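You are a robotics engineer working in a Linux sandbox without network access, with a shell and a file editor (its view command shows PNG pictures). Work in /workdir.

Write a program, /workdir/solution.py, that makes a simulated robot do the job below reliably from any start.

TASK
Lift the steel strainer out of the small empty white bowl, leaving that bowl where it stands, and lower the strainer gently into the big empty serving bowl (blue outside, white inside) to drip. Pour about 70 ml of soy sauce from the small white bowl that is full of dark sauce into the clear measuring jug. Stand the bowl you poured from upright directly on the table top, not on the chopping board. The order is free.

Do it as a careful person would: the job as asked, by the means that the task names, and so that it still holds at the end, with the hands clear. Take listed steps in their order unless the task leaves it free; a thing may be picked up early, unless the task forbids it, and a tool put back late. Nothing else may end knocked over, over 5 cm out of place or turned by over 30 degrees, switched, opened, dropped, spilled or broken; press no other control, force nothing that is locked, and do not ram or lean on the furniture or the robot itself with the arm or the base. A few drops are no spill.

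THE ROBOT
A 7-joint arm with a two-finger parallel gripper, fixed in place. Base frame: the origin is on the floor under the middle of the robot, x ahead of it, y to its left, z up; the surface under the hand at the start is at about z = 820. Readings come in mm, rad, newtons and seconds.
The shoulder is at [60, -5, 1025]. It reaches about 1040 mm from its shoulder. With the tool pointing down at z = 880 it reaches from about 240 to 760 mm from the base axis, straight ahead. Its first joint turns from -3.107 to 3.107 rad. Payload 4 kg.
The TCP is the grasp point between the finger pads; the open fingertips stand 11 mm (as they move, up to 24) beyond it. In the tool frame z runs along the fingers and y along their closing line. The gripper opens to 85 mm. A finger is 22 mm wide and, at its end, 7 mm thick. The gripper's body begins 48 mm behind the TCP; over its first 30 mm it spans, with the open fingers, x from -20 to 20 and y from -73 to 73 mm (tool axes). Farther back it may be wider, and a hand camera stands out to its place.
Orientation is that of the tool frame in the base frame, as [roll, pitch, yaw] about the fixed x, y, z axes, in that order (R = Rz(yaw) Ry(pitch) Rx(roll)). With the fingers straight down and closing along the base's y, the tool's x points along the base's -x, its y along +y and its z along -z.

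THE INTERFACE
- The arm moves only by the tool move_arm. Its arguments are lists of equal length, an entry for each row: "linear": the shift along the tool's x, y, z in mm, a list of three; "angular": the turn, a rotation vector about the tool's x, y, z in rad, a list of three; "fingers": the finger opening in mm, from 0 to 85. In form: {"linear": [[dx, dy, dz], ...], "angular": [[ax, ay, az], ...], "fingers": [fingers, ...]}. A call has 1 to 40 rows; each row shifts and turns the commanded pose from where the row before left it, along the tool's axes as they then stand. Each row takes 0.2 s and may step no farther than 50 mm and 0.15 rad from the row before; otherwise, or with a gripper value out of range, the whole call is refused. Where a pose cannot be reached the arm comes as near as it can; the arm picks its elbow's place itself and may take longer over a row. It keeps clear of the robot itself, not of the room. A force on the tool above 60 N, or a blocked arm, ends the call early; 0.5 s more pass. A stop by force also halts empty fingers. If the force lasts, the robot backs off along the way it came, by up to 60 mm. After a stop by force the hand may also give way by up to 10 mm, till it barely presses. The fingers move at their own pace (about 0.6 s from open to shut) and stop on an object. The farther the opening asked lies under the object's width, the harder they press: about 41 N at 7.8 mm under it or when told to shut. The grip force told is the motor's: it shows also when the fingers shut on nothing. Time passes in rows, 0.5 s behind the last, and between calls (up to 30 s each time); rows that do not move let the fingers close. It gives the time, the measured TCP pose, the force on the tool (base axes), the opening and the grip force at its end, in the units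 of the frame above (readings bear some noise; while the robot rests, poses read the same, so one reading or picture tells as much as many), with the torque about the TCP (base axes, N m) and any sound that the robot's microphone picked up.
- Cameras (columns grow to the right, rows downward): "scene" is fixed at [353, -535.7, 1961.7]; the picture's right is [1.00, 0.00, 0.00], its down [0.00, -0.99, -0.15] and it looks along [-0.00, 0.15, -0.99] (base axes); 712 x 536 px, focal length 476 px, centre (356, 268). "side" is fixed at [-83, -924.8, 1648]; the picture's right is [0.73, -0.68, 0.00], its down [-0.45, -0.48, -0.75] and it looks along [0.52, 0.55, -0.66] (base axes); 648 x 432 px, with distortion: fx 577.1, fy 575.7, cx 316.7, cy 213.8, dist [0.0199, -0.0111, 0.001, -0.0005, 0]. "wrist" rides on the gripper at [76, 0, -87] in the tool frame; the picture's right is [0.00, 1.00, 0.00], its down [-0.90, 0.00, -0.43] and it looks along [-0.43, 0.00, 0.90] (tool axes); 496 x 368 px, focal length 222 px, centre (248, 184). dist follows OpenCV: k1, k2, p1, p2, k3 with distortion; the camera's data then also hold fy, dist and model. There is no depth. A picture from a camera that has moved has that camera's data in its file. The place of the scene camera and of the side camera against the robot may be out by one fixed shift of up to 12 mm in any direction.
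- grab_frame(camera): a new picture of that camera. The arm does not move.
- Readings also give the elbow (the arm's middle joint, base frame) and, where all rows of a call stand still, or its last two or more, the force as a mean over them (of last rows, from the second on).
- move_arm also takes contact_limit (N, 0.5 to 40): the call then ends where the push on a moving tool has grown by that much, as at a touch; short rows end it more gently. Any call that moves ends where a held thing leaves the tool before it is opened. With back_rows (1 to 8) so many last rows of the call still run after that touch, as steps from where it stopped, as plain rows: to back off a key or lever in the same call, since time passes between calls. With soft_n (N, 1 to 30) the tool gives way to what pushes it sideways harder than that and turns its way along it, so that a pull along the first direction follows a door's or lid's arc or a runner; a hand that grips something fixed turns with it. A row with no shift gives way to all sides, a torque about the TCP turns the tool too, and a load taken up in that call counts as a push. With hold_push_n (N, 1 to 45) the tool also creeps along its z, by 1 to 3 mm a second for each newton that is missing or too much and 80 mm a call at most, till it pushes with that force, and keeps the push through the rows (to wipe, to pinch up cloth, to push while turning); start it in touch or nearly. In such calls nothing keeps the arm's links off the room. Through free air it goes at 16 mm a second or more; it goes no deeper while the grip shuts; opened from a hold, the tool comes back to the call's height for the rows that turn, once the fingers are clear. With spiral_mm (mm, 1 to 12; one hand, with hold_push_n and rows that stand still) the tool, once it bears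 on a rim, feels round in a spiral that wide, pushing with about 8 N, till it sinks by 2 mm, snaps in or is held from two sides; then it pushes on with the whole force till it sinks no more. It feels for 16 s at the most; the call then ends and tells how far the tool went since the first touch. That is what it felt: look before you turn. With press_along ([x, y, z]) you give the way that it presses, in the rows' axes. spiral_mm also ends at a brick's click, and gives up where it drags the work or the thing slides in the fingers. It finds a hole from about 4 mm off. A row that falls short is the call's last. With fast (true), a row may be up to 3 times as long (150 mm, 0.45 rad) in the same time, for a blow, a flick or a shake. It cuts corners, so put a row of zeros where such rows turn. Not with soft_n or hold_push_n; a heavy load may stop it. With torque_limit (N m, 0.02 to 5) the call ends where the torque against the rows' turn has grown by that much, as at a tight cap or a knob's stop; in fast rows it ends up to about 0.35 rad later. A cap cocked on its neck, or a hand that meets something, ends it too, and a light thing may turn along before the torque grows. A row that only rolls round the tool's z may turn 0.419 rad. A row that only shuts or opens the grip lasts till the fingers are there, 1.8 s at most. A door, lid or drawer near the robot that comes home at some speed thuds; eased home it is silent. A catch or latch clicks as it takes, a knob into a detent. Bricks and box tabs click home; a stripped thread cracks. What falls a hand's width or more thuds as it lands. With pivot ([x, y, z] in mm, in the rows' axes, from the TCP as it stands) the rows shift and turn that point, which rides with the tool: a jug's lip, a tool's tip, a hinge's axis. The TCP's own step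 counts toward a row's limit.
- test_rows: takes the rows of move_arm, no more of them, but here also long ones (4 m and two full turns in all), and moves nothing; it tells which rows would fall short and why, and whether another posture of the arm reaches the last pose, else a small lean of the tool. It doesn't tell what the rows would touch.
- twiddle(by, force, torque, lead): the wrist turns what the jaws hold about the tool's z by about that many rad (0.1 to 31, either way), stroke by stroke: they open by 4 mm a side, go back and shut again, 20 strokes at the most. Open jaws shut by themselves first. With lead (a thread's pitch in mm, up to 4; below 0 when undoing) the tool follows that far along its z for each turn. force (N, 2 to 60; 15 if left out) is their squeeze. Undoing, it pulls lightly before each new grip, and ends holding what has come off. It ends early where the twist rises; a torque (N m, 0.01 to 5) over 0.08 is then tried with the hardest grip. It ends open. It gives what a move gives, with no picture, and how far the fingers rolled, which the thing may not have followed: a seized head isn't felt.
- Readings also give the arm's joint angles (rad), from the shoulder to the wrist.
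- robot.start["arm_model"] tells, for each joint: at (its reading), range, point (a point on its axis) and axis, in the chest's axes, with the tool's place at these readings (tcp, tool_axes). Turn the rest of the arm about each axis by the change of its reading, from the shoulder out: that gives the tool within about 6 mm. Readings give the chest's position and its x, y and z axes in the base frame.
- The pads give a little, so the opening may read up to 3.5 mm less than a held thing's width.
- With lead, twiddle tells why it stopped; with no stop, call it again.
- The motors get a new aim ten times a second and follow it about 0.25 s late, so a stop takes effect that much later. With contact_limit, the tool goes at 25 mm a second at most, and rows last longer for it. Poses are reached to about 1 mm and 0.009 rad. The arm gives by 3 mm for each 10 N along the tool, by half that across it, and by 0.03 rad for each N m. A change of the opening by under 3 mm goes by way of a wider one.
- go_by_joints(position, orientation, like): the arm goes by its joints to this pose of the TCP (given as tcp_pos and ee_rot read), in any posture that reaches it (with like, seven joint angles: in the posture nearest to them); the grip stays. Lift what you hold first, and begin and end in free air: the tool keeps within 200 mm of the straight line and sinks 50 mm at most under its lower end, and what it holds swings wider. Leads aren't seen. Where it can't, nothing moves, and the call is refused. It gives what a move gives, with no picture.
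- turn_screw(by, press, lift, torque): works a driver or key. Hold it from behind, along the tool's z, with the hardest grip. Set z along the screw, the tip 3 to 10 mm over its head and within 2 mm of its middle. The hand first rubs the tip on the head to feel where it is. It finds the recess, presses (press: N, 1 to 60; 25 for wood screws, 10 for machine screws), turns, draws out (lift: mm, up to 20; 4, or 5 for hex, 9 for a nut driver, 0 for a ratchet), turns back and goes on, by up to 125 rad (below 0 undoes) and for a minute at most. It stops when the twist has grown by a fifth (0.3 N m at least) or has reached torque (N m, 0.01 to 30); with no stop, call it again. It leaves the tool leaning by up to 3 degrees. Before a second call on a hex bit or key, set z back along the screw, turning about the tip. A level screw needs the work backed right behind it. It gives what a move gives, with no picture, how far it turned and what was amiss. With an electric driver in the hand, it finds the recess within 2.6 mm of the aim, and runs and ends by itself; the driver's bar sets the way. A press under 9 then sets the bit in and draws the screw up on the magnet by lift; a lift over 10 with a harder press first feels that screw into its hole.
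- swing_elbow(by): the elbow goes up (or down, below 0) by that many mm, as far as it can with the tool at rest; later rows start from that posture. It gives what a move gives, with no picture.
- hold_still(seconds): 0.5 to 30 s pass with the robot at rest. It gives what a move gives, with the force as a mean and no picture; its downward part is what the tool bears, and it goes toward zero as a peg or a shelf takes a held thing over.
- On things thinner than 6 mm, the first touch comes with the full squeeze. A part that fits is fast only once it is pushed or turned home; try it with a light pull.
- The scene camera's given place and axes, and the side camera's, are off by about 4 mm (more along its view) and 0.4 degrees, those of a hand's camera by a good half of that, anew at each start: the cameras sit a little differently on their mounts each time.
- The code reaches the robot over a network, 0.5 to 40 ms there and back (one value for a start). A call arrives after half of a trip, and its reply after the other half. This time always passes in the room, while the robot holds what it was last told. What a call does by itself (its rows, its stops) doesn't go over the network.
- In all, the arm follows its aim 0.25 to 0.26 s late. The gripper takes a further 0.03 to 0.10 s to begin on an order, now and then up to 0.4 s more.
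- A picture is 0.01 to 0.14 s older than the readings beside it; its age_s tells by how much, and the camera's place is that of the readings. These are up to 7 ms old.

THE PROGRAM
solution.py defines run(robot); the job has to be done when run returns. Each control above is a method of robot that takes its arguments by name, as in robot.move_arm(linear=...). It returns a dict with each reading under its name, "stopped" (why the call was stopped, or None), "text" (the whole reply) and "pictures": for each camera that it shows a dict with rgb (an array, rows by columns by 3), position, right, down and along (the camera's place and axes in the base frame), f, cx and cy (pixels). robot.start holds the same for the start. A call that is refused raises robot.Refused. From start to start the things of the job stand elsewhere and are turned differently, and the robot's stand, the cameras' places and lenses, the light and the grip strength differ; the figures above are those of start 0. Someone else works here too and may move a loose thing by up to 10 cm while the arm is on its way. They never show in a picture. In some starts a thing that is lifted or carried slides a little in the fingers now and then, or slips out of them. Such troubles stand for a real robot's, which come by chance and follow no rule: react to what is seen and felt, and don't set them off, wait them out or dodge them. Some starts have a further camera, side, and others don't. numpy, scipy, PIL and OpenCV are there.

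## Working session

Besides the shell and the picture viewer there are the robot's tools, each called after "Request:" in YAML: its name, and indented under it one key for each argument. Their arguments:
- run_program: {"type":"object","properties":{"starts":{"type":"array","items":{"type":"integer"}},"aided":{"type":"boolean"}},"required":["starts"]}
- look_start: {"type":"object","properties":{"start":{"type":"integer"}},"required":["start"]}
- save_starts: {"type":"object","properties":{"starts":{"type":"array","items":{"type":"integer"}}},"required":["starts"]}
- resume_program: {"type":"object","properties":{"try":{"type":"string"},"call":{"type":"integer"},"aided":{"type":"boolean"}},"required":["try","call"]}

Start 0 reads:
t: 0.0
tcp_pos: [358.3, -114.5, 1200.9]
ee_rot: [-3.141, 0.0, -3.142]
force: [-0.3, -0.1, 0.6]
moment: [-0.01, 0.0, -0.02]
width: 85.3
grip_force: 0.1
joint angles: [0.072, 0.017, 0.459, 1.346, -0.009, 1.778, -2.756]
elbow: [69.2, -4.9, 1445.9]
chest position: [-0.0, 0.1, 1024.9]
chest axes: [[1.0, 0.0002, 0.0], [-0.0002, 1.0, 0.0], [0.0, 0.0, 1.0]]
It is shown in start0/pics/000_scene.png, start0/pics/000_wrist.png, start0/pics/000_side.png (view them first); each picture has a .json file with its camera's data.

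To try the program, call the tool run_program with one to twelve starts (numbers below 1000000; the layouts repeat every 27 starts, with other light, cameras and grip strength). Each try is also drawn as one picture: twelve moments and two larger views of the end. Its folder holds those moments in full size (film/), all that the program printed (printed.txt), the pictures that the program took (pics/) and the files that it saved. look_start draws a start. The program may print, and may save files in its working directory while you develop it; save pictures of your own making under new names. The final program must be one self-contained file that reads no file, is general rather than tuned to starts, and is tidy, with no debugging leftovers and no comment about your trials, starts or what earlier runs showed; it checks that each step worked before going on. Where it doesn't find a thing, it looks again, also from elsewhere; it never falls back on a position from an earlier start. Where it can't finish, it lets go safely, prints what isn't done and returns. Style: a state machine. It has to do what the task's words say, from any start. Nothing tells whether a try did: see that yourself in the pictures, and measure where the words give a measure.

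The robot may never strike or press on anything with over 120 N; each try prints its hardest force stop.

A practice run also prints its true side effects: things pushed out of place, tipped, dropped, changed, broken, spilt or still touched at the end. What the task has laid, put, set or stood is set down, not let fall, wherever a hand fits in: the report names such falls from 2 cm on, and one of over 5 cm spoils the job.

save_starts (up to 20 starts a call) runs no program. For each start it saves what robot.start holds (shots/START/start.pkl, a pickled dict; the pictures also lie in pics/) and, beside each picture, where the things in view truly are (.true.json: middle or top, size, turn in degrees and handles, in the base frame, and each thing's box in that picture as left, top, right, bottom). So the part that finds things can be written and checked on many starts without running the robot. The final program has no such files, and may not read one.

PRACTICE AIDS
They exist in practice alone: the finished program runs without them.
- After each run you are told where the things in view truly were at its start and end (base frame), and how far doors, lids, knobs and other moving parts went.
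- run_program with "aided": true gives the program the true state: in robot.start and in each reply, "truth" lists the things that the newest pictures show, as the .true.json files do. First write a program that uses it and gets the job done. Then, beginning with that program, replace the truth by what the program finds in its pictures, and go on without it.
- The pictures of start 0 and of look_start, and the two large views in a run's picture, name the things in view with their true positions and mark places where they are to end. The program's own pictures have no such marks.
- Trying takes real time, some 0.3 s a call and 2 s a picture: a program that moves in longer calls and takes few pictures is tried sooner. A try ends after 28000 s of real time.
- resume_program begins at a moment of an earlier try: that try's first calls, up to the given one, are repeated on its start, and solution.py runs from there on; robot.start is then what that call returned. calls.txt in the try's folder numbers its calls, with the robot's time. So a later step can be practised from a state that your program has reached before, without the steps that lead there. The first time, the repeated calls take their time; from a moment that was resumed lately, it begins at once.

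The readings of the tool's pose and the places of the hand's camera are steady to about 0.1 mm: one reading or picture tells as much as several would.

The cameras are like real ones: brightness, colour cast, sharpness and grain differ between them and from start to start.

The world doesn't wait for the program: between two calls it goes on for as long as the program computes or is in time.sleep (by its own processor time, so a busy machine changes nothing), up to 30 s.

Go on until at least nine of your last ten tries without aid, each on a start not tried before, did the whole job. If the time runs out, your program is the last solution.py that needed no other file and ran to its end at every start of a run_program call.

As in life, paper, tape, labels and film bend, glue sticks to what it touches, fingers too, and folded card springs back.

```bash
cd /workdir; ls -laR . | head -50; cat start0/pics/*.json; nproc; free -g; python3 -c "import cv2, numpy, scipy; print(cv2.__version__, numpy.__version__, scipy.__version__)"
```

```text
.:
total 16
drwxr-xr-x  4 agent agent 4096 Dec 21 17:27 .
drwxr-xr-x 22 root  root  4096 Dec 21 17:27 ..
drwxr-xr-x  2 agent agent 4096 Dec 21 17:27 pics
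drwxr-xr-x  3 agent agent 4096 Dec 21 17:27 start0

./pics:
total 8
drwxr-xr-x 2 agent agent 4096 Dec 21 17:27 .
drwxr-xr-x 4 agent agent 4096 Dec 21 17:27 ..

./start0:
total 12
drwxr-xr-x 3 agent agent 4096 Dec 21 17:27 .
drwxr-xr-x 4 agent agent 4096 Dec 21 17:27 ..
drwxr-xr-x 2 agent agent 4096 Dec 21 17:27 pics

./start0/pics:
total 1088
drwxr-xr-x 2 agent agent   4096 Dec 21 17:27 .
drwxr-xr-x 3 agent agent   4096 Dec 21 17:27 ..
-rw-r--r-- 1 agent agent    192 Jan  1  1970 000_scene.json
-rw-r--r-- 1 agent agent 489246 Jan  1  1970 000_scene.png
-rw-r--r-- 1 agent agent    274 Jan  1  1970 000_side.json
-rw-r--r-- 1 agent agent 340624 Jan  1  1970 000_side.png
-rw-r--r-- 1 agent agent    194 Jan  1  1970 000_wrist.json
-rw-r--r-- 1 agent agent 256839 Jan  1  1970 000_wrist.png
{"position": [353.0, -535.7, 1961.7], "right": [1.0, 0.004, 0.0], "down": [0.0039, -0.9885, -0.1512], "along": [-0.0006, 0.1512, -0.9885], "f": 475.9, "cx": 356.0, "cy": 268.0, "age_s": 0.092}{"position": [-83.0, -924.8, 1648.0], "right": [0.7296, -0.6838, 0.0], "down": [-0.4498, -0.4799, -0.7532], "along": [0.5151, 0.5496, -0.6578], "f": 577.1, "cx": 316.7, "cy": 213.8, "fy": 575.7, "dist": [0.0199, -0.0111, 0.001, -0.0005, 0], "model": "radial", "age_s": 0.07}{"position": [283.4, -114.7, 1287.8], "right": [0.0001, 1.0, 0.0018], "down": [0.9029, -0.0008, 0.4297], "along": [0.4297, 0.0017, -0.9029], "f": 221.7, "cx": 248.0, "cy": 184.0, "age_s": 0.044}2
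               total        used        free      shared  buff/cache   available
Mem:               3           0           3           0           0           3
Swap:              0           0           0
4.12.0 2.3.5 1.16.1
```

View /workdir/start0/pics/000_scene.png

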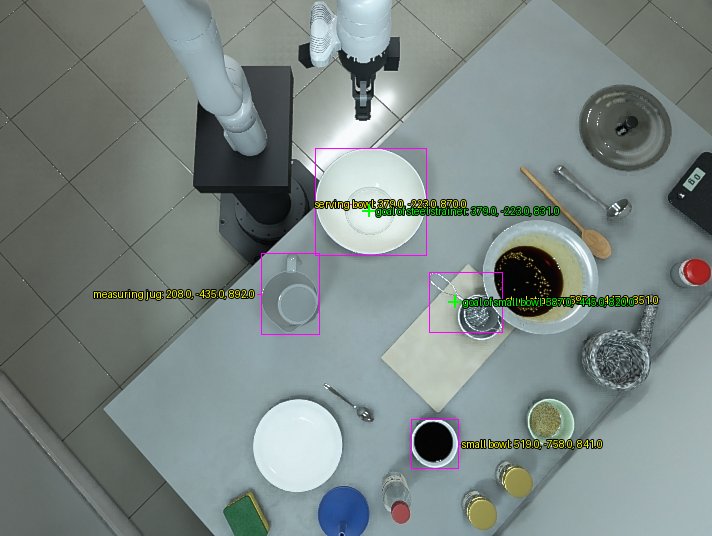

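View /workdir/start0/pics/000_wrist.png

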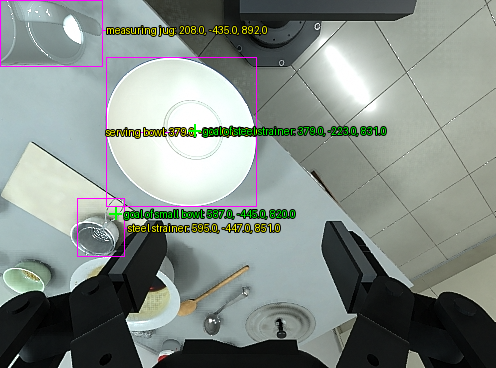

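View /workdir/start0/pics/000_side.png

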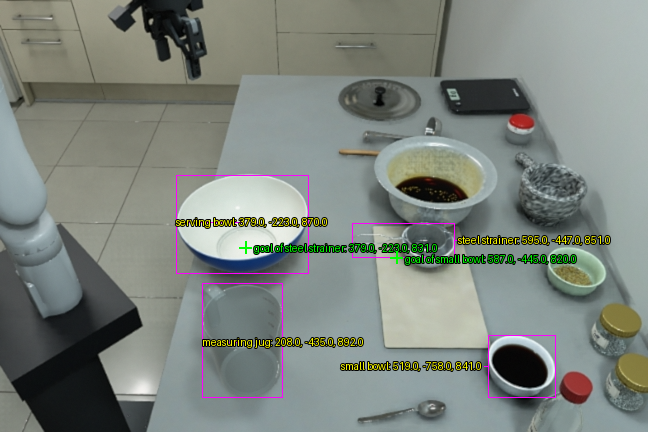

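Request:
save_starts:
  starts: [0,1,2,3,4,5,6,7,8,9,10,11,12,13,14,15,16,17,18,19]

```text
shots/0: start.pkl, pics/000_scene.true.json, pics/000_wrist.true.json, pics/000_side.true.json
shots/1: start.pkl, pics/000_scene.true.json, pics/000_wrist.true.json, pics/000_side.true.json
shots/2: start.pkl, pics/000_scene.true.json, pics/000_wrist.true.json, pics/000_side.true.json
shots/3: start.pkl, pics/000_scene.true.json, pics/000_wrist.true.json, pics/000_side.true.json
shots/4: start.pkl, pics/000_scene.true.json, pics/000_wrist.true.json, pics/000_side.true.json
shots/5: start.pkl, pics/000_scene.true.json, pics/000_wrist.true.json, pics/000_side.true.json
shots/6: start.pkl, pics/000_scene.true.json, pics/000_wrist.true.json, pics/000_side.true.json
shots/7: start.pkl, pics/000_scene.true.json, pics/000_wrist.true.json, pics/000_side.true.json
shots/8: start.pkl, pics/000_scene.true.json, pics/000_wrist.true.json, pics/000_side.true.json
shots/9: start.pkl, pics/000_scene.true.json, pics/000_wrist.true.json, pics/000_side.true.json
shots/10: start.pkl, pics/000_scene.true.json, pics/000_wrist.true.json, pics/000_side.true.json
shots/11: start.pkl, pics/000_scene.true.json, pics/000_wrist.true.json, pics/000_side.true.json
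shots/12: start.pkl, pics/000_scene.true.json, pics/000_wrist.true.json, pics/000_side.true.json
shots/13: start.pkl, pics/000_scene.true.json, pics/000_wrist.true.json, pics/000_side.true.json
shots/14: start.pkl, pics/000_scene.true.json, pics/000_wrist.true.json, pics/000_side.true.json
shots/15: start.pkl, pics/000_scene.true.json, pics/000_wrist.true.json, pics/000_side.true.json
shots/16: start.pkl, pics/000_scene.true.json, pics/000_wrist.true.json, pics/000_side.true.json
shots/17: start.pkl, pics/000_scene.true.json, pics/000_wrist.true.json, pics/000_side.true.json
shots/18: start.pkl, pics/000_scene.true.json, pics/000_wrist.true.json, pics/000_side.true.json
shots/19: start.pkl, pics/000_scene.true.json, pics/000_wrist.true.json, pics/000_side.true.json
```

Request:
save_starts:
  starts: [20,21,22,23,24,25,26,27,28,29,30,31,32,33,34,35,36,37,38,39]

```text
shots/20: start.pkl, pics/000_scene.true.json, pics/000_wrist.true.json, pics/000_side.true.json
shots/21: start.pkl, pics/000_scene.true.json, pics/000_wrist.true.json, pics/000_side.true.json
shots/22: start.pkl, pics/000_scene.true.json, pics/000_wrist.true.json, pics/000_side.true.json
shots/23: start.pkl, pics/000_scene.true.json, pics/000_wrist.true.json, pics/000_side.true.json
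shots/24: start.pkl, pics/000_scene.true.json, pics/000_wrist.true.json, pics/000_side.true.json
shots/25: start.pkl, pics/000_scene.true.json, pics/000_wrist.true.json, pics/000_side.true.json
shots/26: start.pkl, pics/000_scene.true.json, pics/000_wrist.true.json, pics/000_side.true.json
shots/27: start.pkl, pics/000_scene.true.json, pics/000_wrist.true.json, pics/000_side.true.json
shots/28: start.pkl, pics/000_scene.true.json, pics/000_wrist.true.json, pics/000_side.true.json
shots/29: start.pkl, pics/000_scene.true.json, pics/000_wrist.true.json, pics/000_side.true.json
shots/30: start.pkl, pics/000_scene.true.json, pics/000_wrist.true.json, pics/000_side.true.json
shots/31: start.pkl, pics/000_scene.true.json, pics/000_wrist.true.json, pics/000_side.true.json
shots/32: start.pkl, pics/000_scene.true.json, pics/000_wrist.true.json, pics/000_side.true.json
shots/33: start.pkl, pics/000_scene.true.json, pics/000_wrist.true.json, pics/000_side.true.json
shots/34: start.pkl, pics/000_scene.true.json, pics/000_wrist.true.json, pics/000_side.true.json
shots/35: start.pkl, pics/000_scene.true.json, pics/000_wrist.true.json, pics/000_side.true.json
shots/36: start.pkl, pics/000_scene.true.json, pics/000_wrist.true.json, pics/000_side.true.json
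shots/37: start.pkl, pics/000_scene.true.json, pics/000_wrist.true.json, pics/000_side.true.json
shots/38: start.pkl, pics/000_scene.true.json, pics/000_wrist.true.json, pics/000_side.true.json
shots/39: start.pkl, pics/000_scene.true.json, pics/000_wrist.true.json, pics/000_side.true.json
```

```bash
cd /workdir; ls shots/0 shots/0/pics; cat shots/0/pics/000_scene.true.json; echo; python3 -c "
import pickle
d=pickle.load(open('shots/0/start.pkl','rb'))
for k,v in d.items():
    if k=='pictures':
        for c,p in v.items():
            print(c,{a:(b if a!='rgb' else b.shape) for a,b in p.items()})
    else: print(k,repr(v))
"
```

```text
shots/0:
pics
start.pkl

shots/0/pics:
000_scene.json
000_scene.png
000_scene.true.json
000_side.json
000_side.png
000_side.true.json
000_wrist.json
000_wrist.png
000_wrist.true.json
{"time_s": 0.0, "things": [{"name": "steel strainer", "centre": [595.0, -447.0, 851.0], "size": [203.0, 81.0, 46.0], "yaw": 142.0, "tilt": 0, "foot_top_z": [828.0, 874.0], "box": [429, 272, 502, 332]}, {"name": "serving bowl", "centre": [379.0, -223.0, 870.0], "size": [250.0, 246.0, 100.0], "yaw": -139.0, "tilt": 0, "foot_top_z": [820.0, 920.0], "box": [315, 148, 426, 255]}, {"name": "small bowl", "centre": [519.0, -758.0, 841.0], "size": [102.0, 102.0, 42.0], "yaw": 61.0, "tilt": 0, "foot_top_z": [820.0, 862.0], "box": [411, 419, 458, 468]}, {"name": "measuring jug", "centre": [208.0, -435.0, 892.0], "size": [173.0, 120.0, 145.0], "yaw": 89.0, "tilt": 0, "foot_top_z": [820.0, 965.0], "handles": [[209.0, -355.0, 900.0]], "box": [261, 253, 319, 334]}, {"name": "work table", "top": [587.0, -445.0, 820.0], "size": [1480.0, 780.0], "yaw": -135.0}]}
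stopped None
text 't: 0.0\ntcp_pos: [358.3, -114.5, 1200.9]\nee_rot: [-3.141, 0.0, -3.142]\nforce: [-0.3, -0.1, 0.6]\nmoment: [-0.01, 0.0, -0.02]\nwidth: 85.3\ngrip_force: 0.1\njoint angles: [0.072, 0.017, 0.459, 1.346, -0.009, 1.778, -2.756]\nelbow: [69.2, -4.9, 1445.9]\nchest position: [-0.0, 0.1, 1024.9]\nchest axes: [[1.0, 0.0002, 0.0], [-0.0002, 1.0, 0.0], [0.0, 0.0, 1.0]]'
t 0.0
tcp_pos [358.3, -114.5, 1200.9]
ee_rot [-3.141, 0.0, -3.142]
force [-0.3, -0.1, 0.6]
moment [-0.01, 0.0, -0.02]
width 85.3
grip_force 0.1
joint angles [0.072, 0.017, 0.459, 1.346, -0.009, 1.778, -2.756]
elbow [69.2, -4.9, 1445.9]
chest position [-0.0, 0.1, 1024.9]
chest axes [[1.0, 0.0002, 0.0], [-0.0002, 1.0, 0.0], [0.0, 0.0, 1.0]]
scene {'position': array([ 353. , -535.7, 1961.7]), 'right': array([1.   , 0.004, 0.   ]), 'down': array([ 0.0039, -0.9885, -0.1512]), 'along': array([-6.000e-04,  1.512e-01, -9.885e-01]), 'f': 475.9, 'cx': 356.0, 'cy': 268.0, 'age_s': 0.092, 'rgb': (536, 712, 3)}
wrist {'position': array([ 283.4, -114.7, 1287.8]), 'right': array([1.0e-04, 1.0e+00, 1.8e-03]), 'down': array([ 9.029e-01, -8.000e-04,  4.297e-01]), 'along': array([ 0.4297,  0.0017, -0.9029]), 'f': 221.7, 'cx': 248.0, 'cy': 184.0, 'age_s': 0.044, 'rgb': (368, 496, 3)}
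side {'position': array([ -83. , -924.8, 1648. ]), 'right': array([ 0.7296, -0.6838,  0.    ]), 'down': array([-0.4498, -0.4799, -0.7532]), 'along': array([ 0.5151,  0.5496, -0.6578]), 'f': 577.1, 'cx': 316.7, 'cy': 213.8, 'fy': 575.7, 'dist': array([ 0.0199, -0.0111,  0.001 , -0.0005,  0.    ]), 'model': 'radial', 'age_s': 0.07, 'rgb': (432, 648, 3)}
arm_model {'at': [0.07226, 0.0178, 0.45885, 1.34617, -0.0082, 1.77936, -2.7564], 'range': [[-3.05433, 3.05433], [-2.19911, 2.19911], [-3.05433, 3.05433], [0.03491, 2.53073], [-3.05433, 3.05433], [-2.04204, 2.04204], [-3.05433, 3.05433]], 'point': [[60.0, 0.0, -128.4], [60.4, -5.4, 0.0], [64.6, -11.4, 210.3], [70.7, -5.3, 420.6], [262.1, -75.9, 463.8], [358.2, -114.7, 485.7], [358.3, -114.5, 318.2]], 'axis': [[0.0, 0.0, 1.0], [-0.0722, 0.9974, 0.0], [-0.0178, -0.0013, -0.9998], [0.377, 0.9262, -0.0079], [-0.9067, 0.3673, -0.2071], [0.3755, 0.9268, 0.0001], [-0.0002, -0.0001, 1.0]], 'slides': [False, False, False, False, False, False, False], 'tcp': [358.3, -114.5, 176.2], 'tool_axes': [[-1.0, -0.0003, -0.0002], [-0.0003, 1.0, 0.0001], [0.0002, 0.0001, -1.0]]}
```

```bash
cd /workdir; mkdir -p dev; cat > dev/common.py <<'E'
import pickle, json, numpy as np, cv2, glob, os
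def load(s):
    return pickle.load(open(f'/workdir/shots/{s}/start.pkl','rb'))
def truth(s):
    out={}
    for f in glob.glob(f'/workdir/shots/{s}/pics/*.true.json'):
        for t in json.load(open(f))['things']:
            out.setdefault(t['name'],t)
    return out
def save(name,rgb):
    cv2.imwrite(name,cv2.cvtColor(np.ascontiguousarray(rgb),cv2.COLOR_RGB2BGR))
def tile(ims,cols):
    h=max(i.shape[0] for i in ims); w=max(i.shape[1] for i in ims)
    rows=(len(ims)+cols-1)//cols
    o=np.zeros((rows*h,cols*w,3),np.uint8)
    for k,i in enumerate(ims):
        if i.ndim==2: i=np.dstack([i]*3)
        o[(k//cols)*h:(k//cols)*h+i.shape[0],(k%cols)*w:(k%cols)*w+i.shape[1]]=i
    return o
def label(im,t):
    im=np.ascontiguousarray(im).copy()
    cv2.putText(im,str(t),(4,16),cv2.FONT_HERSHEY_SIMPLEX,0.55,(255,255,0),2); return im
E
cd dev; python3 -c "
from common import *
for s in range(40):
    d=load(s);t=truth(s)
    print(s,d['tcp_pos'],d['chest position'],list(d['pictures']),np.round(d['pictures']['scene']['position']),d['pictures']['scene']['f'],d['pictures']['scene']['rgb'].shape,d['pictures']['wrist']['f'],d['pictures']['wrist']['rgb'].shape)
for n in ['steel strainer','serving bowl','small bowl','measuring jug','work table']:
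  print(n)
  for s in range(28):
    x=truth(s).get(n)
    print(s,x and (x.get('centre',x.get('top')),x['size'],x['yaw'],x.get('tilt'),x.get('foot_top_z'),x.get('handles')))
print(set(n for s in range(40) for n in truth(s)))
"
```

```text
0 [358.3, -114.5, 1200.9] [-0.0, 0.1, 1024.9] ['scene', 'wrist', 'side'] [ 353. -536. 1962.] 475.9 (536, 712, 3) 221.7 (368, 496, 3)
1 [376.2, 3.9, 1176.0] [-0.1, -0.0, 1024.8] ['scene', 'wrist', 'side'] [ 752. -250. 1937.] 635.7 (536, 712, 3) 221.7 (368, 496, 3)
2 [127.5, -353.8, 1176.0] [0.0, -0.2, 1024.8] ['scene', 'wrist', 'side'] [ 799. -468. 1947.] 532.4 (536, 712, 3) 221.7 (368, 496, 3)
3 [387.9, -247.0, 1176.1] [-0.1, 0.0, 1025.0] ['scene', 'wrist', 'side'] [ 524. -245. 1935.] 597.9 (536, 712, 3) 221.7 (368, 496, 3)
4 [246.4, -283.8, 1214.5] [0.1, 0.1, 1024.8] ['scene', 'wrist', 'side'] [ 427. -406. 1844.] 495.2 (536, 712, 3) 221.7 (368, 496, 3)
5 [261.5, -270.8, 1176.0] [0.1, 0.0, 1024.8] ['scene', 'wrist', 'side'] [ 382. -382. 2244.] 709.3 (536, 712, 3) 221.7 (368, 496, 3)
6 [241.7, -288.5, 1176.1] [-0.1, 0.1, 1024.6] ['scene', 'wrist', 'side'] [ 639. -198. 1910.] 594.6 (536, 712, 3) 221.7 (368, 496, 3)
7 [354.1, 224.4, 1218.4] [0.1, -0.1, 1024.7] ['scene', 'wrist', 'side'] [ 286. -184. 1962.] 532.7 (536, 712, 3) 221.7 (368, 496, 3)
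8 [361.7, 103.6, 1176.0] [0.0, 0.0, 1024.8] ['scene', 'wrist', 'side'] [ 576.  -92. 1945.] 631.9 (536, 712, 3) 221.7 (368, 496, 3)
9 [361.4, -104.6, 1204.3] [-0.0, -0.0, 1024.7] ['scene', 'wrist', 'side'] [ 427. -110. 1930.] 561.5 (536, 712, 3) 221.7 (368, 496, 3)
10 [359.8, -110.0, 1175.9] [-0.2, -0.0, 1024.7] ['scene', 'wrist', 'side'] [ 357.   59. 2284.] 646.9 (536, 712, 3) 221.7 (368, 496, 3)
11 [53.0, -372.6, 1206.7] [0.2, 0.0, 1024.9] ['scene', 'wrist', 'side'] [ 326. -516. 1833.] 495.6 (536, 712, 3) 221.7 (368, 496, 3)
12 [178.6, -330.7, 1216.0] [0.0, 0.0, 1024.9] ['scene', 'wrist', 'side'] [ 244. -508. 1888.] 522.9 (536, 712, 3) 221.7 (368, 496, 3)
13 [165.5, -337.7, 1212.0] [0.1, 0.0, 1024.7] ['scene', 'wrist', 'side'] [ 736. -360. 1888.] 623.2 (536, 712, 3) 221.7 (368, 496, 3)
14 [376.4, 6.8, 1175.9] [-0.1, 0.1, 1024.8] ['scene', 'wrist', 'side'] [ 578.   55. 1937.] 567.3 (536, 712, 3) 221.7 (368, 496, 3)
15 [305.9, -219.3, 1199.7] [0.1, 0.1, 1024.9] ['scene', 'wrist', 'side'] [ 444. -406. 1919.] 460.1 (536, 712, 3) 221.7 (368, 496, 3)
16 [372.6, 52.3, 1175.9] [-0.1, 0.1, 1024.7] ['scene', 'wrist', 'side'] [ 640.  -35. 1997.] 462.9 (536, 712, 3) 221.7 (368, 496, 3)
17 [376.7, 259.5, 1176.2] [0.2, 0.0, 1024.8] ['scene', 'wrist', 'side'] [ 816.  112. 1877.] 590.0 (536, 712, 3) 221.7 (368, 496, 3)
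18 [375.7, -23.5, 1206.9] [0.2, -0.0, 1024.6] ['scene', 'wrist', 'side'] [ 366. -419. 1985.] 510.0 (536, 712, 3) 221.7 (368, 496, 3)
19 [362.2, 101.9, 1176.1] [0.1, -0.2, 1024.7] ['scene', 'wrist', 'side'] [ 752. -318. 1832.] 596.1 (536, 712, 3) 221.7 (368, 496, 3)
20 [259.0, -273.0, 1176.0] [-0.2, 0.0, 1024.8] ['scene', 'wrist', 'side'] [ 345. -387. 1927.] 464.4 (536, 712, 3) 221.7 (368, 496, 3)
21 [372.6, 51.0, 1175.8] [0.1, -0.1, 1024.7] ['scene', 'wrist', 'side'] [ 239. -415. 1914.] 718.4 (536, 712, 3) 221.7 (368, 496, 3)
22 [6.6, -376.1, 1175.9] [-0.0, -0.1, 1024.6] ['scene', 'wrist', 'side'] [ 463.  -74. 2257.] 736.3 (536, 712, 3) 221.7 (368, 496, 3)
23 [376.8, -263.4, 1176.1] [0.1, -0.0, 1024.8] ['scene', 'wrist', 'side'] [ 613. -572. 2283.] 645.8 (536, 712, 3) 221.7 (368, 496, 3)
24 [376.1, 15.4, 1176.3] [-0.0, 0.0, 1024.8] ['scene', 'wrist', 'side'] [ 220. -164. 2305.] 736.3 (536, 712, 3) 221.7 (368, 496, 3)
25 [106.4, -360.8, 1202.2] [-0.2, 0.1, 1024.8] ['scene', 'wrist', 'side'] [ 448. -627. 1986.] 407.2 (536, 712, 3) 221.7 (368, 496, 3)
26 [367.1, -277.3, 1175.9] [-0.0, -0.0, 1024.7] ['scene', 'wrist', 'side'] [ 552. -381. 1930.] 471.4 (536, 712, 3) 221.7 (368, 496, 3)
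27 [27.1, -375.1, 1175.9] [-0.1, -0.0, 1024.7] ['scene', 'wrist', 'side'] [ 693. -286. 1913.] 600.9 (536, 712, 3) 221.7 (368, 496, 3)
28 [372.8, 51.6, 1201.7] [0.1, 0.1, 1024.7] ['scene', 'wrist', 'side'] [ 484. -320. 1970.] 478.6 (536, 712, 3) 221.7 (368, 496, 3)
29 [350.1, -137.5, 1176.0] [-0.2, 0.2, 1024.9] ['scene', 'wrist', 'side'] [ 433. -247. 2021.] 567.4 (536, 712, 3) 221.7 (368, 496, 3)
30 [354.7, -125.3, 1175.9] [0.0, -0.0, 1024.8] ['scene', 'wrist', 'side'] [ 305. -549. 1948.] 444.8 (536, 712, 3) 221.7 (368, 496, 3)
31 [349.8, -138.6, 1176.0] [-0.1, 0.2, 1024.8] ['scene', 'wrist', 'side'] [ 599. -179. 2238.] 736.3 (536, 712, 3) 221.7 (368, 496, 3)
32 [65.5, -370.4, 1176.1] [-0.1, 0.0, 1024.7] ['scene', 'wrist', 'side'] [ 347. -528. 1857.] 519.1 (536, 712, 3) 221.7 (368, 496, 3)
33 [124.4, -355.1, 1219.4] [0.0, 0.1, 1024.7] ['scene', 'wrist', 'side'] [ 467.   32. 1869.] 511.0 (536, 712, 3) 221.7 (368, 496, 3)
34 [360.1, -108.9, 1176.1] [-0.0, 0.2, 1024.8] ['scene', 'wrist', 'side'] [ 299. -137. 1970.] 429.0 (536, 712, 3) 221.7 (368, 496, 3)
35 [349.8, -138.3, 1176.0] [0.0, -0.1, 1024.8] ['scene', 'wrist', 'side'] [ 713. -364. 1905.] 591.8 (536, 712, 3) 221.7 (368, 496, 3)
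36 [301.7, -224.6, 1245.1] [0.2, -0.1, 1024.9] ['scene', 'wrist', 'side'] [ 706. -208. 1887.] 664.8 (536, 712, 3) 221.7 (368, 496, 3)
37 [375.6, 23.2, 1175.6] [-0.0, 0.0, 1024.8] ['scene', 'wrist', 'side'] [  57. -483. 1913.] 478.9 (536, 712, 3) 221.7 (368, 496, 3)
38 [168.0, -336.8, 1222.4] [-0.1, -0.3, 1024.8] ['scene', 'wrist', 'side'] [ 582. -200. 1832.] 722.5 (536, 712, 3) 221.7 (368, 496, 3)
39 [282.9, -247.8, 1220.9] [-0.1, -0.1, 1024.8] ['scene', 'wrist', 'side'] [ 449. -378. 1889.] 534.9 (536, 712, 3) 221.7 (368, 496, 3)
steel strainer
0 ([595.0, -447.0, 851.0], [203.0, 81.0, 46.0], 142.0, 0, [828.0, 874.0], None)
1 ([631.0, -411.0, 851.0], [203.0, 81.0, 46.0], 142.0, 0, [828.0, 874.0], None)
2 ([595.0, -376.0, 851.0], [203.0, 81.0, 46.0], 142.0, 0, [828.0, 874.0], None)
3 ([525.0, -447.0, 851.0], [203.0, 81.0, 46.0], 142.0, 0, [828.0, 874.0], None)
4 ([637.0, 55.0, 851.0], [203.0, 81.0, 46.0], -173.0, 0, [828.0, 874.0], None)
5 ([595.0, -376.0, 851.0], [203.0, 81.0, 46.0], 142.0, 0, [828.0, 874.0], None)
6 ([595.0, -376.0, 851.0], [203.0, 81.0, 46.0], 142.0, 0, [828.0, 874.0], None)
7 ([637.0, 55.0, 851.0], [203.0, 81.0, 46.0], -173.0, 0, [828.0, 874.0], None)
8 ([595.0, -376.0, 851.0], [203.0, 81.0, 46.0], 142.0, 0, [828.0, 874.0], None)
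9 ([560.0, -411.0, 851.0], [203.0, 81.0, 46.0], 142.0, 0, [828.0, 874.0], None)
10 ([595.0, -447.0, 851.0], [203.0, 81.0, 46.0], 142.0, 0, [828.0, 874.0], None)
11 ([525.0, -376.0, 851.0], [203.0, 81.0, 46.0], 142.0, 0, [828.0, 874.0], None)
12 ([489.0, -411.0, 851.0], [203.0, 81.0, 46.0], 142.0, 0, [828.0, 874.0], None)
13 ([631.0, -411.0, 851.0], [203.0, 81.0, 46.0], 142.0, 0, [828.0, 874.0], None)
14 ([560.0, -411.0, 851.0], [203.0, 81.0, 46.0], 142.0, 0, [828.0, 874.0], None)
15 ([595.0, -376.0, 851.0], [203.0, 81.0, 46.0], 142.0, 0, [828.0, 874.0], None)
16 ([737.0, 105.0, 851.0], [203.0, 81.0, 46.0], -173.0, 0, [828.0, 874.0], None)
17 ([687.0, 55.0, 851.0], [203.0, 81.0, 46.0], -173.0, 0, [828.0, 874.0], None)
18 ([595.0, -376.0, 851.0], [203.0, 81.0, 46.0], 142.0, 0, [828.0, 874.0], None)
19 ([631.0, -411.0, 851.0], [203.0, 81.0, 46.0], 142.0, 0, [828.0, 874.0], None)
20 ([525.0, -376.0, 851.0], [203.0, 81.0, 46.0], 142.0, 0, [828.0, 874.0], None)
21 ([560.0, -411.0, 851.0], [203.0, 81.0, 46.0], 142.0, 0, [828.0, 874.0], None)
22 ([560.0, -411.0, 851.0], [203.0, 81.0, 46.0], 142.0, 0, [828.0, 874.0], None)
23 ([595.0, -376.0, 851.0], [203.0, 81.0, 46.0], 142.0, 0, [828.0, 874.0], None)
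24 ([595.0, -447.0, 851.0], [203.0, 81.0, 46.0], 142.0, 0, [828.0, 874.0], None)
25 ([489.0, -411.0, 851.0], [203.0, 81.0, 46.0], 142.0, 0, [828.0, 874.0], None)
26 ([595.0, -376.0, 851.0], [203.0, 81.0, 46.0], 142.0, 0, [828.0, 874.0], None)
27 ([595.0, -447.0, 851.0], [203.0, 81.0, 46.0], 142.0, 0, [828.0, 874.0], None)
serving bowl
0 ([379.0, -223.0, 870.0], [250.0, 246.0, 100.0], -139.0, 0, [820.0, 920.0], None)
1 ([622.0, 45.0, 870.0], [250.0, 246.0, 100.0], 45.0, 0, [820.0, 920.0], None)
2 ([568.0, 19.0, 870.0], [250.0, 246.0, 100.0], 130.0, 0, [820.0, 920.0], None)
3 ([380.0, -180.0, 870.0], [250.0, 246.0, 100.0], 36.0, 0, [820.0, 920.0], None)
4 ([375.0, 152.0, 870.0], [250.0, 246.0, 100.0], -179.0, 0, [820.0, 920.0], None)
5 ([441.0, -118.0, 870.0], [250.0, 246.0, 100.0], 160.0, 0, [820.0, 920.0], None)
6 ([469.0, -74.0, 870.0], [250.0, 246.0, 100.0], -37.0, 0, [820.0, 920.0], None)
7 ([332.0, 247.0, 870.0], [250.0, 246.0, 100.0], -175.0, 0, [820.0, 920.0], None)
8 ([585.0, 26.0, 870.0], [250.0, 246.0, 100.0], -52.0, 0, [820.0, 920.0], None)
9 ([537.0, -85.0, 870.0], [250.0, 246.0, 100.0], -135.0, 0, [820.0, 920.0], None)
10 ([571.0, -40.0, 870.0], [250.0, 246.0, 100.0], 46.0, 0, [820.0, 920.0], None)
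11 ([401.0, -139.0, 870.0], [250.0, 246.0, 100.0], -44.0, 0, [820.0, 920.0], None)
12 ([394.0, -134.0, 870.0], [250.0, 246.0, 100.0], -43.0, 0, [820.0, 920.0], None)
13 ([608.0, -85.0, 870.0], [250.0, 246.0, 100.0], -135.0, 0, [820.0, 920.0], None)
14 ([542.0, 21.0, 870.0], [250.0, 246.0, 100.0], 141.0, 0, [820.0, 920.0], None)
15 ([530.0, -9.0, 870.0], [250.0, 246.0, 100.0], 36.0, 0, [820.0, 920.0], None)
16 ([437.0, 288.0, 870.0], [250.0, 246.0, 100.0], 75.0, 0, [820.0, 920.0], None)
17 ([440.0, 270.0, 870.0], [250.0, 246.0, 100.0], -90.0, 0, [820.0, 920.0], None)
18 ([423.0, -107.0, 870.0], [250.0, 246.0, 100.0], -39.0, 0, [820.0, 920.0], None)
19 ([556.0, -31.0, 870.0], [250.0, 246.0, 100.0], 47.0, 0, [820.0, 920.0], None)
20 ([432.0, -36.0, 870.0], [250.0, 246.0, 100.0], -146.0, 0, [820.0, 920.0], None)
21 ([499.0, -63.0, 870.0], [250.0, 246.0, 100.0], 144.0, 0, [820.0, 920.0], None)
22 ([371.0, -184.0, 870.0], [250.0, 246.0, 100.0], -42.0, 0, [820.0, 920.0], None)
23 ([433.0, -131.0, 870.0], [250.0, 246.0, 100.0], 57.0, 0, [820.0, 920.0], None)
24 ([612.0, 0.0, 870.0], [250.0, 246.0, 100.0], -49.0, 0, [820.0, 920.0], None)
25 ([544.0, 59.0, 870.0], [250.0, 246.0, 100.0], -136.0, 0, [820.0, 920.0], None)
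26 ([461.0, -76.0, 870.0], [250.0, 246.0, 100.0], 42.0, 0, [820.0, 920.0], None)
27 ([379.0, -223.0, 870.0], [250.0, 246.0, 100.0], -139.0, 0, [820.0, 920.0], None)
small bowl
0 ([519.0, -758.0, 841.0], [102.0, 102.0, 42.0], 61.0, 0, [820.0, 862.0], None)
1 ([552.0, -579.0, 845.0], [102.0, 102.0, 42.0], 65.0, 0, [824.0, 866.0], None)
2 ([609.0, -655.0, 841.0], [102.0, 102.0, 42.0], -123.0, 0, [820.0, 862.0], None)
3 ([404.0, -739.0, 841.0], [102.0, 102.0, 42.0], -134.0, 0, [820.0, 862.0], None)
4 ([472.0, -89.0, 841.0], [102.0, 102.0, 42.0], -9.0, 0, [820.0, 862.0], None)
5 ([535.0, -516.0, 845.0], [102.0, 102.0, 42.0], 167.0, 0, [824.0, 866.0], None)
6 ([671.0, -566.0, 841.0], [102.0, 102.0, 42.0], -111.0, 0, [820.0, 862.0], None)
7 ([678.0, -99.0, 845.0], [102.0, 102.0, 42.0], -14.0, 0, [824.0, 866.0], None)
8 ([478.0, -499.0, 845.0], [102.0, 102.0, 42.0], -172.0, 0, [824.0, 866.0], None)
9 ([495.0, -570.0, 845.0], [102.0, 102.0, 42.0], -56.0, 0, [824.0, 866.0], None)
10 ([501.0, -588.0, 845.0], [102.0, 102.0, 42.0], 130.0, 0, [824.0, 866.0], None)
11 ([412.0, -513.0, 845.0], [102.0, 102.0, 42.0], -109.0, 0, [824.0, 866.0], None)
12 ([302.0, -423.0, 841.0], [102.0, 102.0, 42.0], -35.0, 0, [820.0, 862.0], None)
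13 ([540.0, -569.0, 845.0], [102.0, 102.0, 42.0], 46.0, 0, [824.0, 866.0], None)
14 ([492.0, -575.0, 845.0], [102.0, 102.0, 42.0], -87.0, 0, [824.0, 866.0], None)
15 ([543.0, -537.0, 845.0], [102.0, 102.0, 42.0], 164.0, 0, [824.0, 866.0], None)
16 ([894.0, -187.0, 841.0], [102.0, 102.0, 42.0], -162.0, 0, [820.0, 862.0], None)
17 ([737.0, -101.0, 845.0], [102.0, 102.0, 42.0], 100.0, 0, [824.0, 866.0], None)
18 ([554.0, -684.0, 841.0], [102.0, 102.0, 42.0], -112.0, 0, [820.0, 862.0], None)
19 ([414.0, -451.0, 841.0], [102.0, 102.0, 42.0], 167.0, 0, [820.0, 862.0], None)
20 ([461.0, -547.0, 845.0], [102.0, 102.0, 42.0], 155.0, 0, [824.0, 866.0], None)
21 ([487.0, -566.0, 845.0], [102.0, 102.0, 42.0], 13.0, 0, [824.0, 866.0], None)
22 ([554.0, -689.0, 841.0], [102.0, 102.0, 42.0], -85.0, 0, [820.0, 862.0], None)
23 ([565.0, -674.0, 841.0], [102.0, 102.0, 42.0], -82.0, 0, [820.0, 862.0], None)
24 ([347.0, -452.0, 841.0], [102.0, 102.0, 42.0], 18.0, 0, [820.0, 862.0], None)
25 ([490.0, -682.0, 841.0], [102.0, 102.0, 42.0], -137.0, 0, [820.0, 862.0], None)
26 ([631.0, -598.0, 841.0], [102.0, 102.0, 42.0], 132.0, 0, [820.0, 862.0], None)
27 ([519.0, -758.0, 841.0], [102.0, 102.0, 42.0], 61.0, 0, [820.0, 862.0], None)
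measuring jug
0 ([208.0, -435.0, 892.0], [173.0, 120.0, 145.0], 89.0, 0, [820.0, 965.0], [[209.0, -355.0, 900.0]])
1 ([265.0, -438.0, 892.0], [173.0, 120.0, 145.0], 17.0, 0, [820.0, 965.0], [[342.0, -415.0, 900.0]])
2 ([302.0, -180.0, 892.0], [173.0, 120.0, 145.0], 18.0, 0, [820.0, 965.0], [[378.0, -155.0, 900.0]])
3 ([82.0, -433.0, 892.0], [173.0, 120.0, 145.0], 97.0, 0, [820.0, 965.0], [[72.0, -353.0, 900.0]])
4 ([304.0, -345.0, 892.0], [173.0, 120.0, 145.0], -53.0, 0, [820.0, 965.0], [[352.0, -409.0, 900.0]])
5 ([189.0, -298.0, 892.0], [173.0, 120.0, 145.0], -13.0, 0, [820.0, 965.0], [[267.0, -317.0, 900.0]])
6 ([221.0, -370.0, 892.0], [173.0, 120.0, 145.0], -155.0, 0, [820.0, 965.0], [[148.0, -405.0, 900.0]])
7 ([327.0, -391.0, 892.0], [173.0, 120.0, 145.0], -163.0, 0, [820.0, 965.0], [[250.0, -414.0, 900.0]])
8 ([341.0, -209.0, 892.0], [173.0, 120.0, 145.0], 133.0, 0, [820.0, 965.0], [[286.0, -151.0, 900.0]])
9 ([120.0, -465.0, 892.0], [173.0, 120.0, 145.0], -50.0, 0, [820.0, 965.0], [[171.0, -527.0, 900.0]])
10 ([81.0, -488.0, 892.0], [173.0, 120.0, 145.0], -99.0, 0, [820.0, 965.0], [[68.0, -567.0, 900.0]])
11 ([207.0, -359.0, 892.0], [173.0, 120.0, 145.0], -101.0, 0, [820.0, 965.0], [[191.0, -438.0, 900.0]])
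12 ([48.0, -484.0, 892.0], [173.0, 120.0, 145.0], 121.0, 0, [820.0, 965.0], [[6.0, -415.0, 900.0]])
13 ([188.0, -446.0, 892.0], [173.0, 120.0, 145.0], -78.0, 0, [820.0, 965.0], [[206.0, -524.0, 900.0]])
14 ([323.0, -443.0, 892.0], [173.0, 120.0, 145.0], 26.0, 0, [820.0, 965.0], [[395.0, -408.0, 900.0]])
15 ([206.0, -388.0, 892.0], [173.0, 120.0, 145.0], 126.0, 0, [820.0, 965.0], [[159.0, -324.0, 900.0]])
16 ([428.0, -291.0, 892.0], [173.0, 120.0, 145.0], -77.0, 0, [820.0, 965.0], [[446.0, -370.0, 900.0]])
17 ([411.0, 11.0, 892.0], [173.0, 120.0, 145.0], 89.0, 0, [820.0, 965.0], [[412.0, 91.0, 900.0]])
18 ([182.0, -323.0, 892.0], [173.0, 120.0, 145.0], -62.0, 0, [820.0, 965.0], [[220.0, -394.0, 900.0]])
19 ([320.0, -241.0, 892.0], [173.0, 120.0, 145.0], -90.0, 0, [820.0, 965.0], [[320.0, -321.0, 900.0]])
20 ([172.0, -331.0, 892.0], [173.0, 120.0, 145.0], -142.0, 0, [820.0, 965.0], [[109.0, -381.0, 900.0]])
21 ([325.0, -309.0, 892.0], [173.0, 120.0, 145.0], -92.0, 0, [820.0, 965.0], [[322.0, -389.0, 900.0]])
22 ([91.0, -487.0, 892.0], [173.0, 120.0, 145.0], -112.0, 0, [820.0, 965.0], [[61.0, -561.0, 900.0]])
23 ([142.0, -370.0, 892.0], [173.0, 120.0, 145.0], -159.0, 0, [820.0, 965.0], [[67.0, -398.0, 900.0]])
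24 ([149.0, -407.0, 892.0], [173.0, 120.0, 145.0], 40.0, 0, [820.0, 965.0], [[211.0, -356.0, 900.0]])
25 ([17.0, -425.0, 892.0], [173.0, 120.0, 145.0], 60.0, 0, [820.0, 965.0], [[57.0, -355.0, 900.0]])
26 ([284.0, -418.0, 892.0], [173.0, 120.0, 145.0], -136.0, 0, [820.0, 965.0], [[226.0, -474.0, 900.0]])
27 ([208.0, -435.0, 892.0], [173.0, 120.0, 145.0], 89.0, 0, [820.0, 965.0], [[209.0, -355.0, 900.0]])
work table
0 ([587.0, -445.0, 820.0], [1480.0, 780.0], -135.0, None, None, None)
1 ([622.0, -410.0, 820.0], [1480.0, 780.0], -135.0, None, None, None)
2 ([587.0, -375.0, 820.0], [1480.0, 780.0], -135.0, None, None, None)
3 ([516.0, -445.0, 820.0], [1480.0, 780.0], -135.0, None, None, None)
4 ([630.0, 50.0, 820.0], [1480.0, 780.0], -90.0, None, None, None)
5 ([587.0, -375.0, 820.0], [1480.0, 780.0], -135.0, None, None, None)
6 ([587.0, -375.0, 820.0], [1480.0, 780.0], -135.0, None, None, None)
7 ([630.0, 50.0, 820.0], [1480.0, 780.0], -90.0, None, None, None)
8 ([587.0, -375.0, 820.0], [1480.0, 780.0], -135.0, None, None, None)
9 ([552.0, -410.0, 820.0], [1480.0, 780.0], -135.0, None, None, None)
10 ([587.0, -445.0, 820.0], [1480.0, 780.0], -135.0, None, None, None)
11 ([516.0, -375.0, 820.0], [1480.0, 780.0], -135.0, None, None, None)
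12 ([481.0, -410.0, 820.0], [1480.0, 780.0], -135.0, None, None, None)
13 ([622.0, -410.0, 820.0], [1480.0, 780.0], -135.0, None, None, None)
14 ([552.0, -410.0, 820.0], [1480.0, 780.0], -135.0, None, None, None)
15 ([587.0, -375.0, 820.0], [1480.0, 780.0], -135.0, None, None, None)
16 ([730.0, 100.0, 820.0], [1480.0, 780.0], -90.0, None, None, None)
17 ([680.0, 50.0, 820.0], [1480.0, 780.0], -90.0, None, None, None)
18 ([587.0, -375.0, 820.0], [1480.0, 780.0], -135.0, None, None, None)
19 ([622.0, -410.0, 820.0], [1480.0, 780.0], -135.0, None, None, None)
20 ([516.0, -375.0, 820.0], [1480.0, 780.0], -135.0, None, None, None)
21 ([552.0, -410.0, 820.0], [1480.0, 780.0], -135.0, None, None, None)
22 ([552.0, -410.0, 820.0], [1480.0, 780.0], -135.0, None, None, None)
23 ([587.0, -375.0, 820.0], [1480.0, 780.0], -135.0, None, None, None)
24 ([587.0, -445.0, 820.0], [1480.0, 780.0], -135.0, None, None, None)
25 ([481.0, -410.0, 820.0], [1480.0, 780.0], -135.0, None, None, None)
26 ([587.0, -375.0, 820.0], [1480.0, 780.0], -135.0, None, None, None)
27 ([587.0, -445.0, 820.0], [1480.0, 780.0], -135.0, None, None, None)
{'chopping board', 'work table', 'small bowl', 'measuring jug', 'steel strainer', 'serving bowl', 'aluminium pot'}
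```

```bash
cd /workdir/dev; python3 -c "
from common import *
for g in range(5):
    ims=[label(load(s)['pictures']['scene']['rgb'],s) for s in range(g*6,g*6+6)]
    save(f'sc{g}.png',tile(ims,3))
for s in range(40):
    t=truth(s)
    for n in ['chopping board','aluminium pot']:
        if n in t: print(s,t[n])
"
```

```text
3 {'name': 'aluminium pot', 'centre': [676.0, -397.0, 876.0], 'size': [249.0, 249.0, 113.0], 'yaw': 47.0, 'tilt': 0, 'foot_top_z': [820.0, 933.0], 'box': [114, 216, 237, 313]}
23 {'name': 'chopping board', 'centre': [575.0, -455.0, 822.0], 'size': [310.0, 183.0, 4.0], 'yaw': 47.0, 'tilt': 0, 'foot_top_z': [820.0, 824.0], 'box': [87, 138, 240, 262]}
26 {'name': 'chopping board', 'centre': [575.0, -455.0, 822.0], 'size': [310.0, 183.0, 4.0], 'yaw': 47.0, 'tilt': 0, 'foot_top_z': [820.0, 824.0], 'box': [94, 141, 247, 266]}
```

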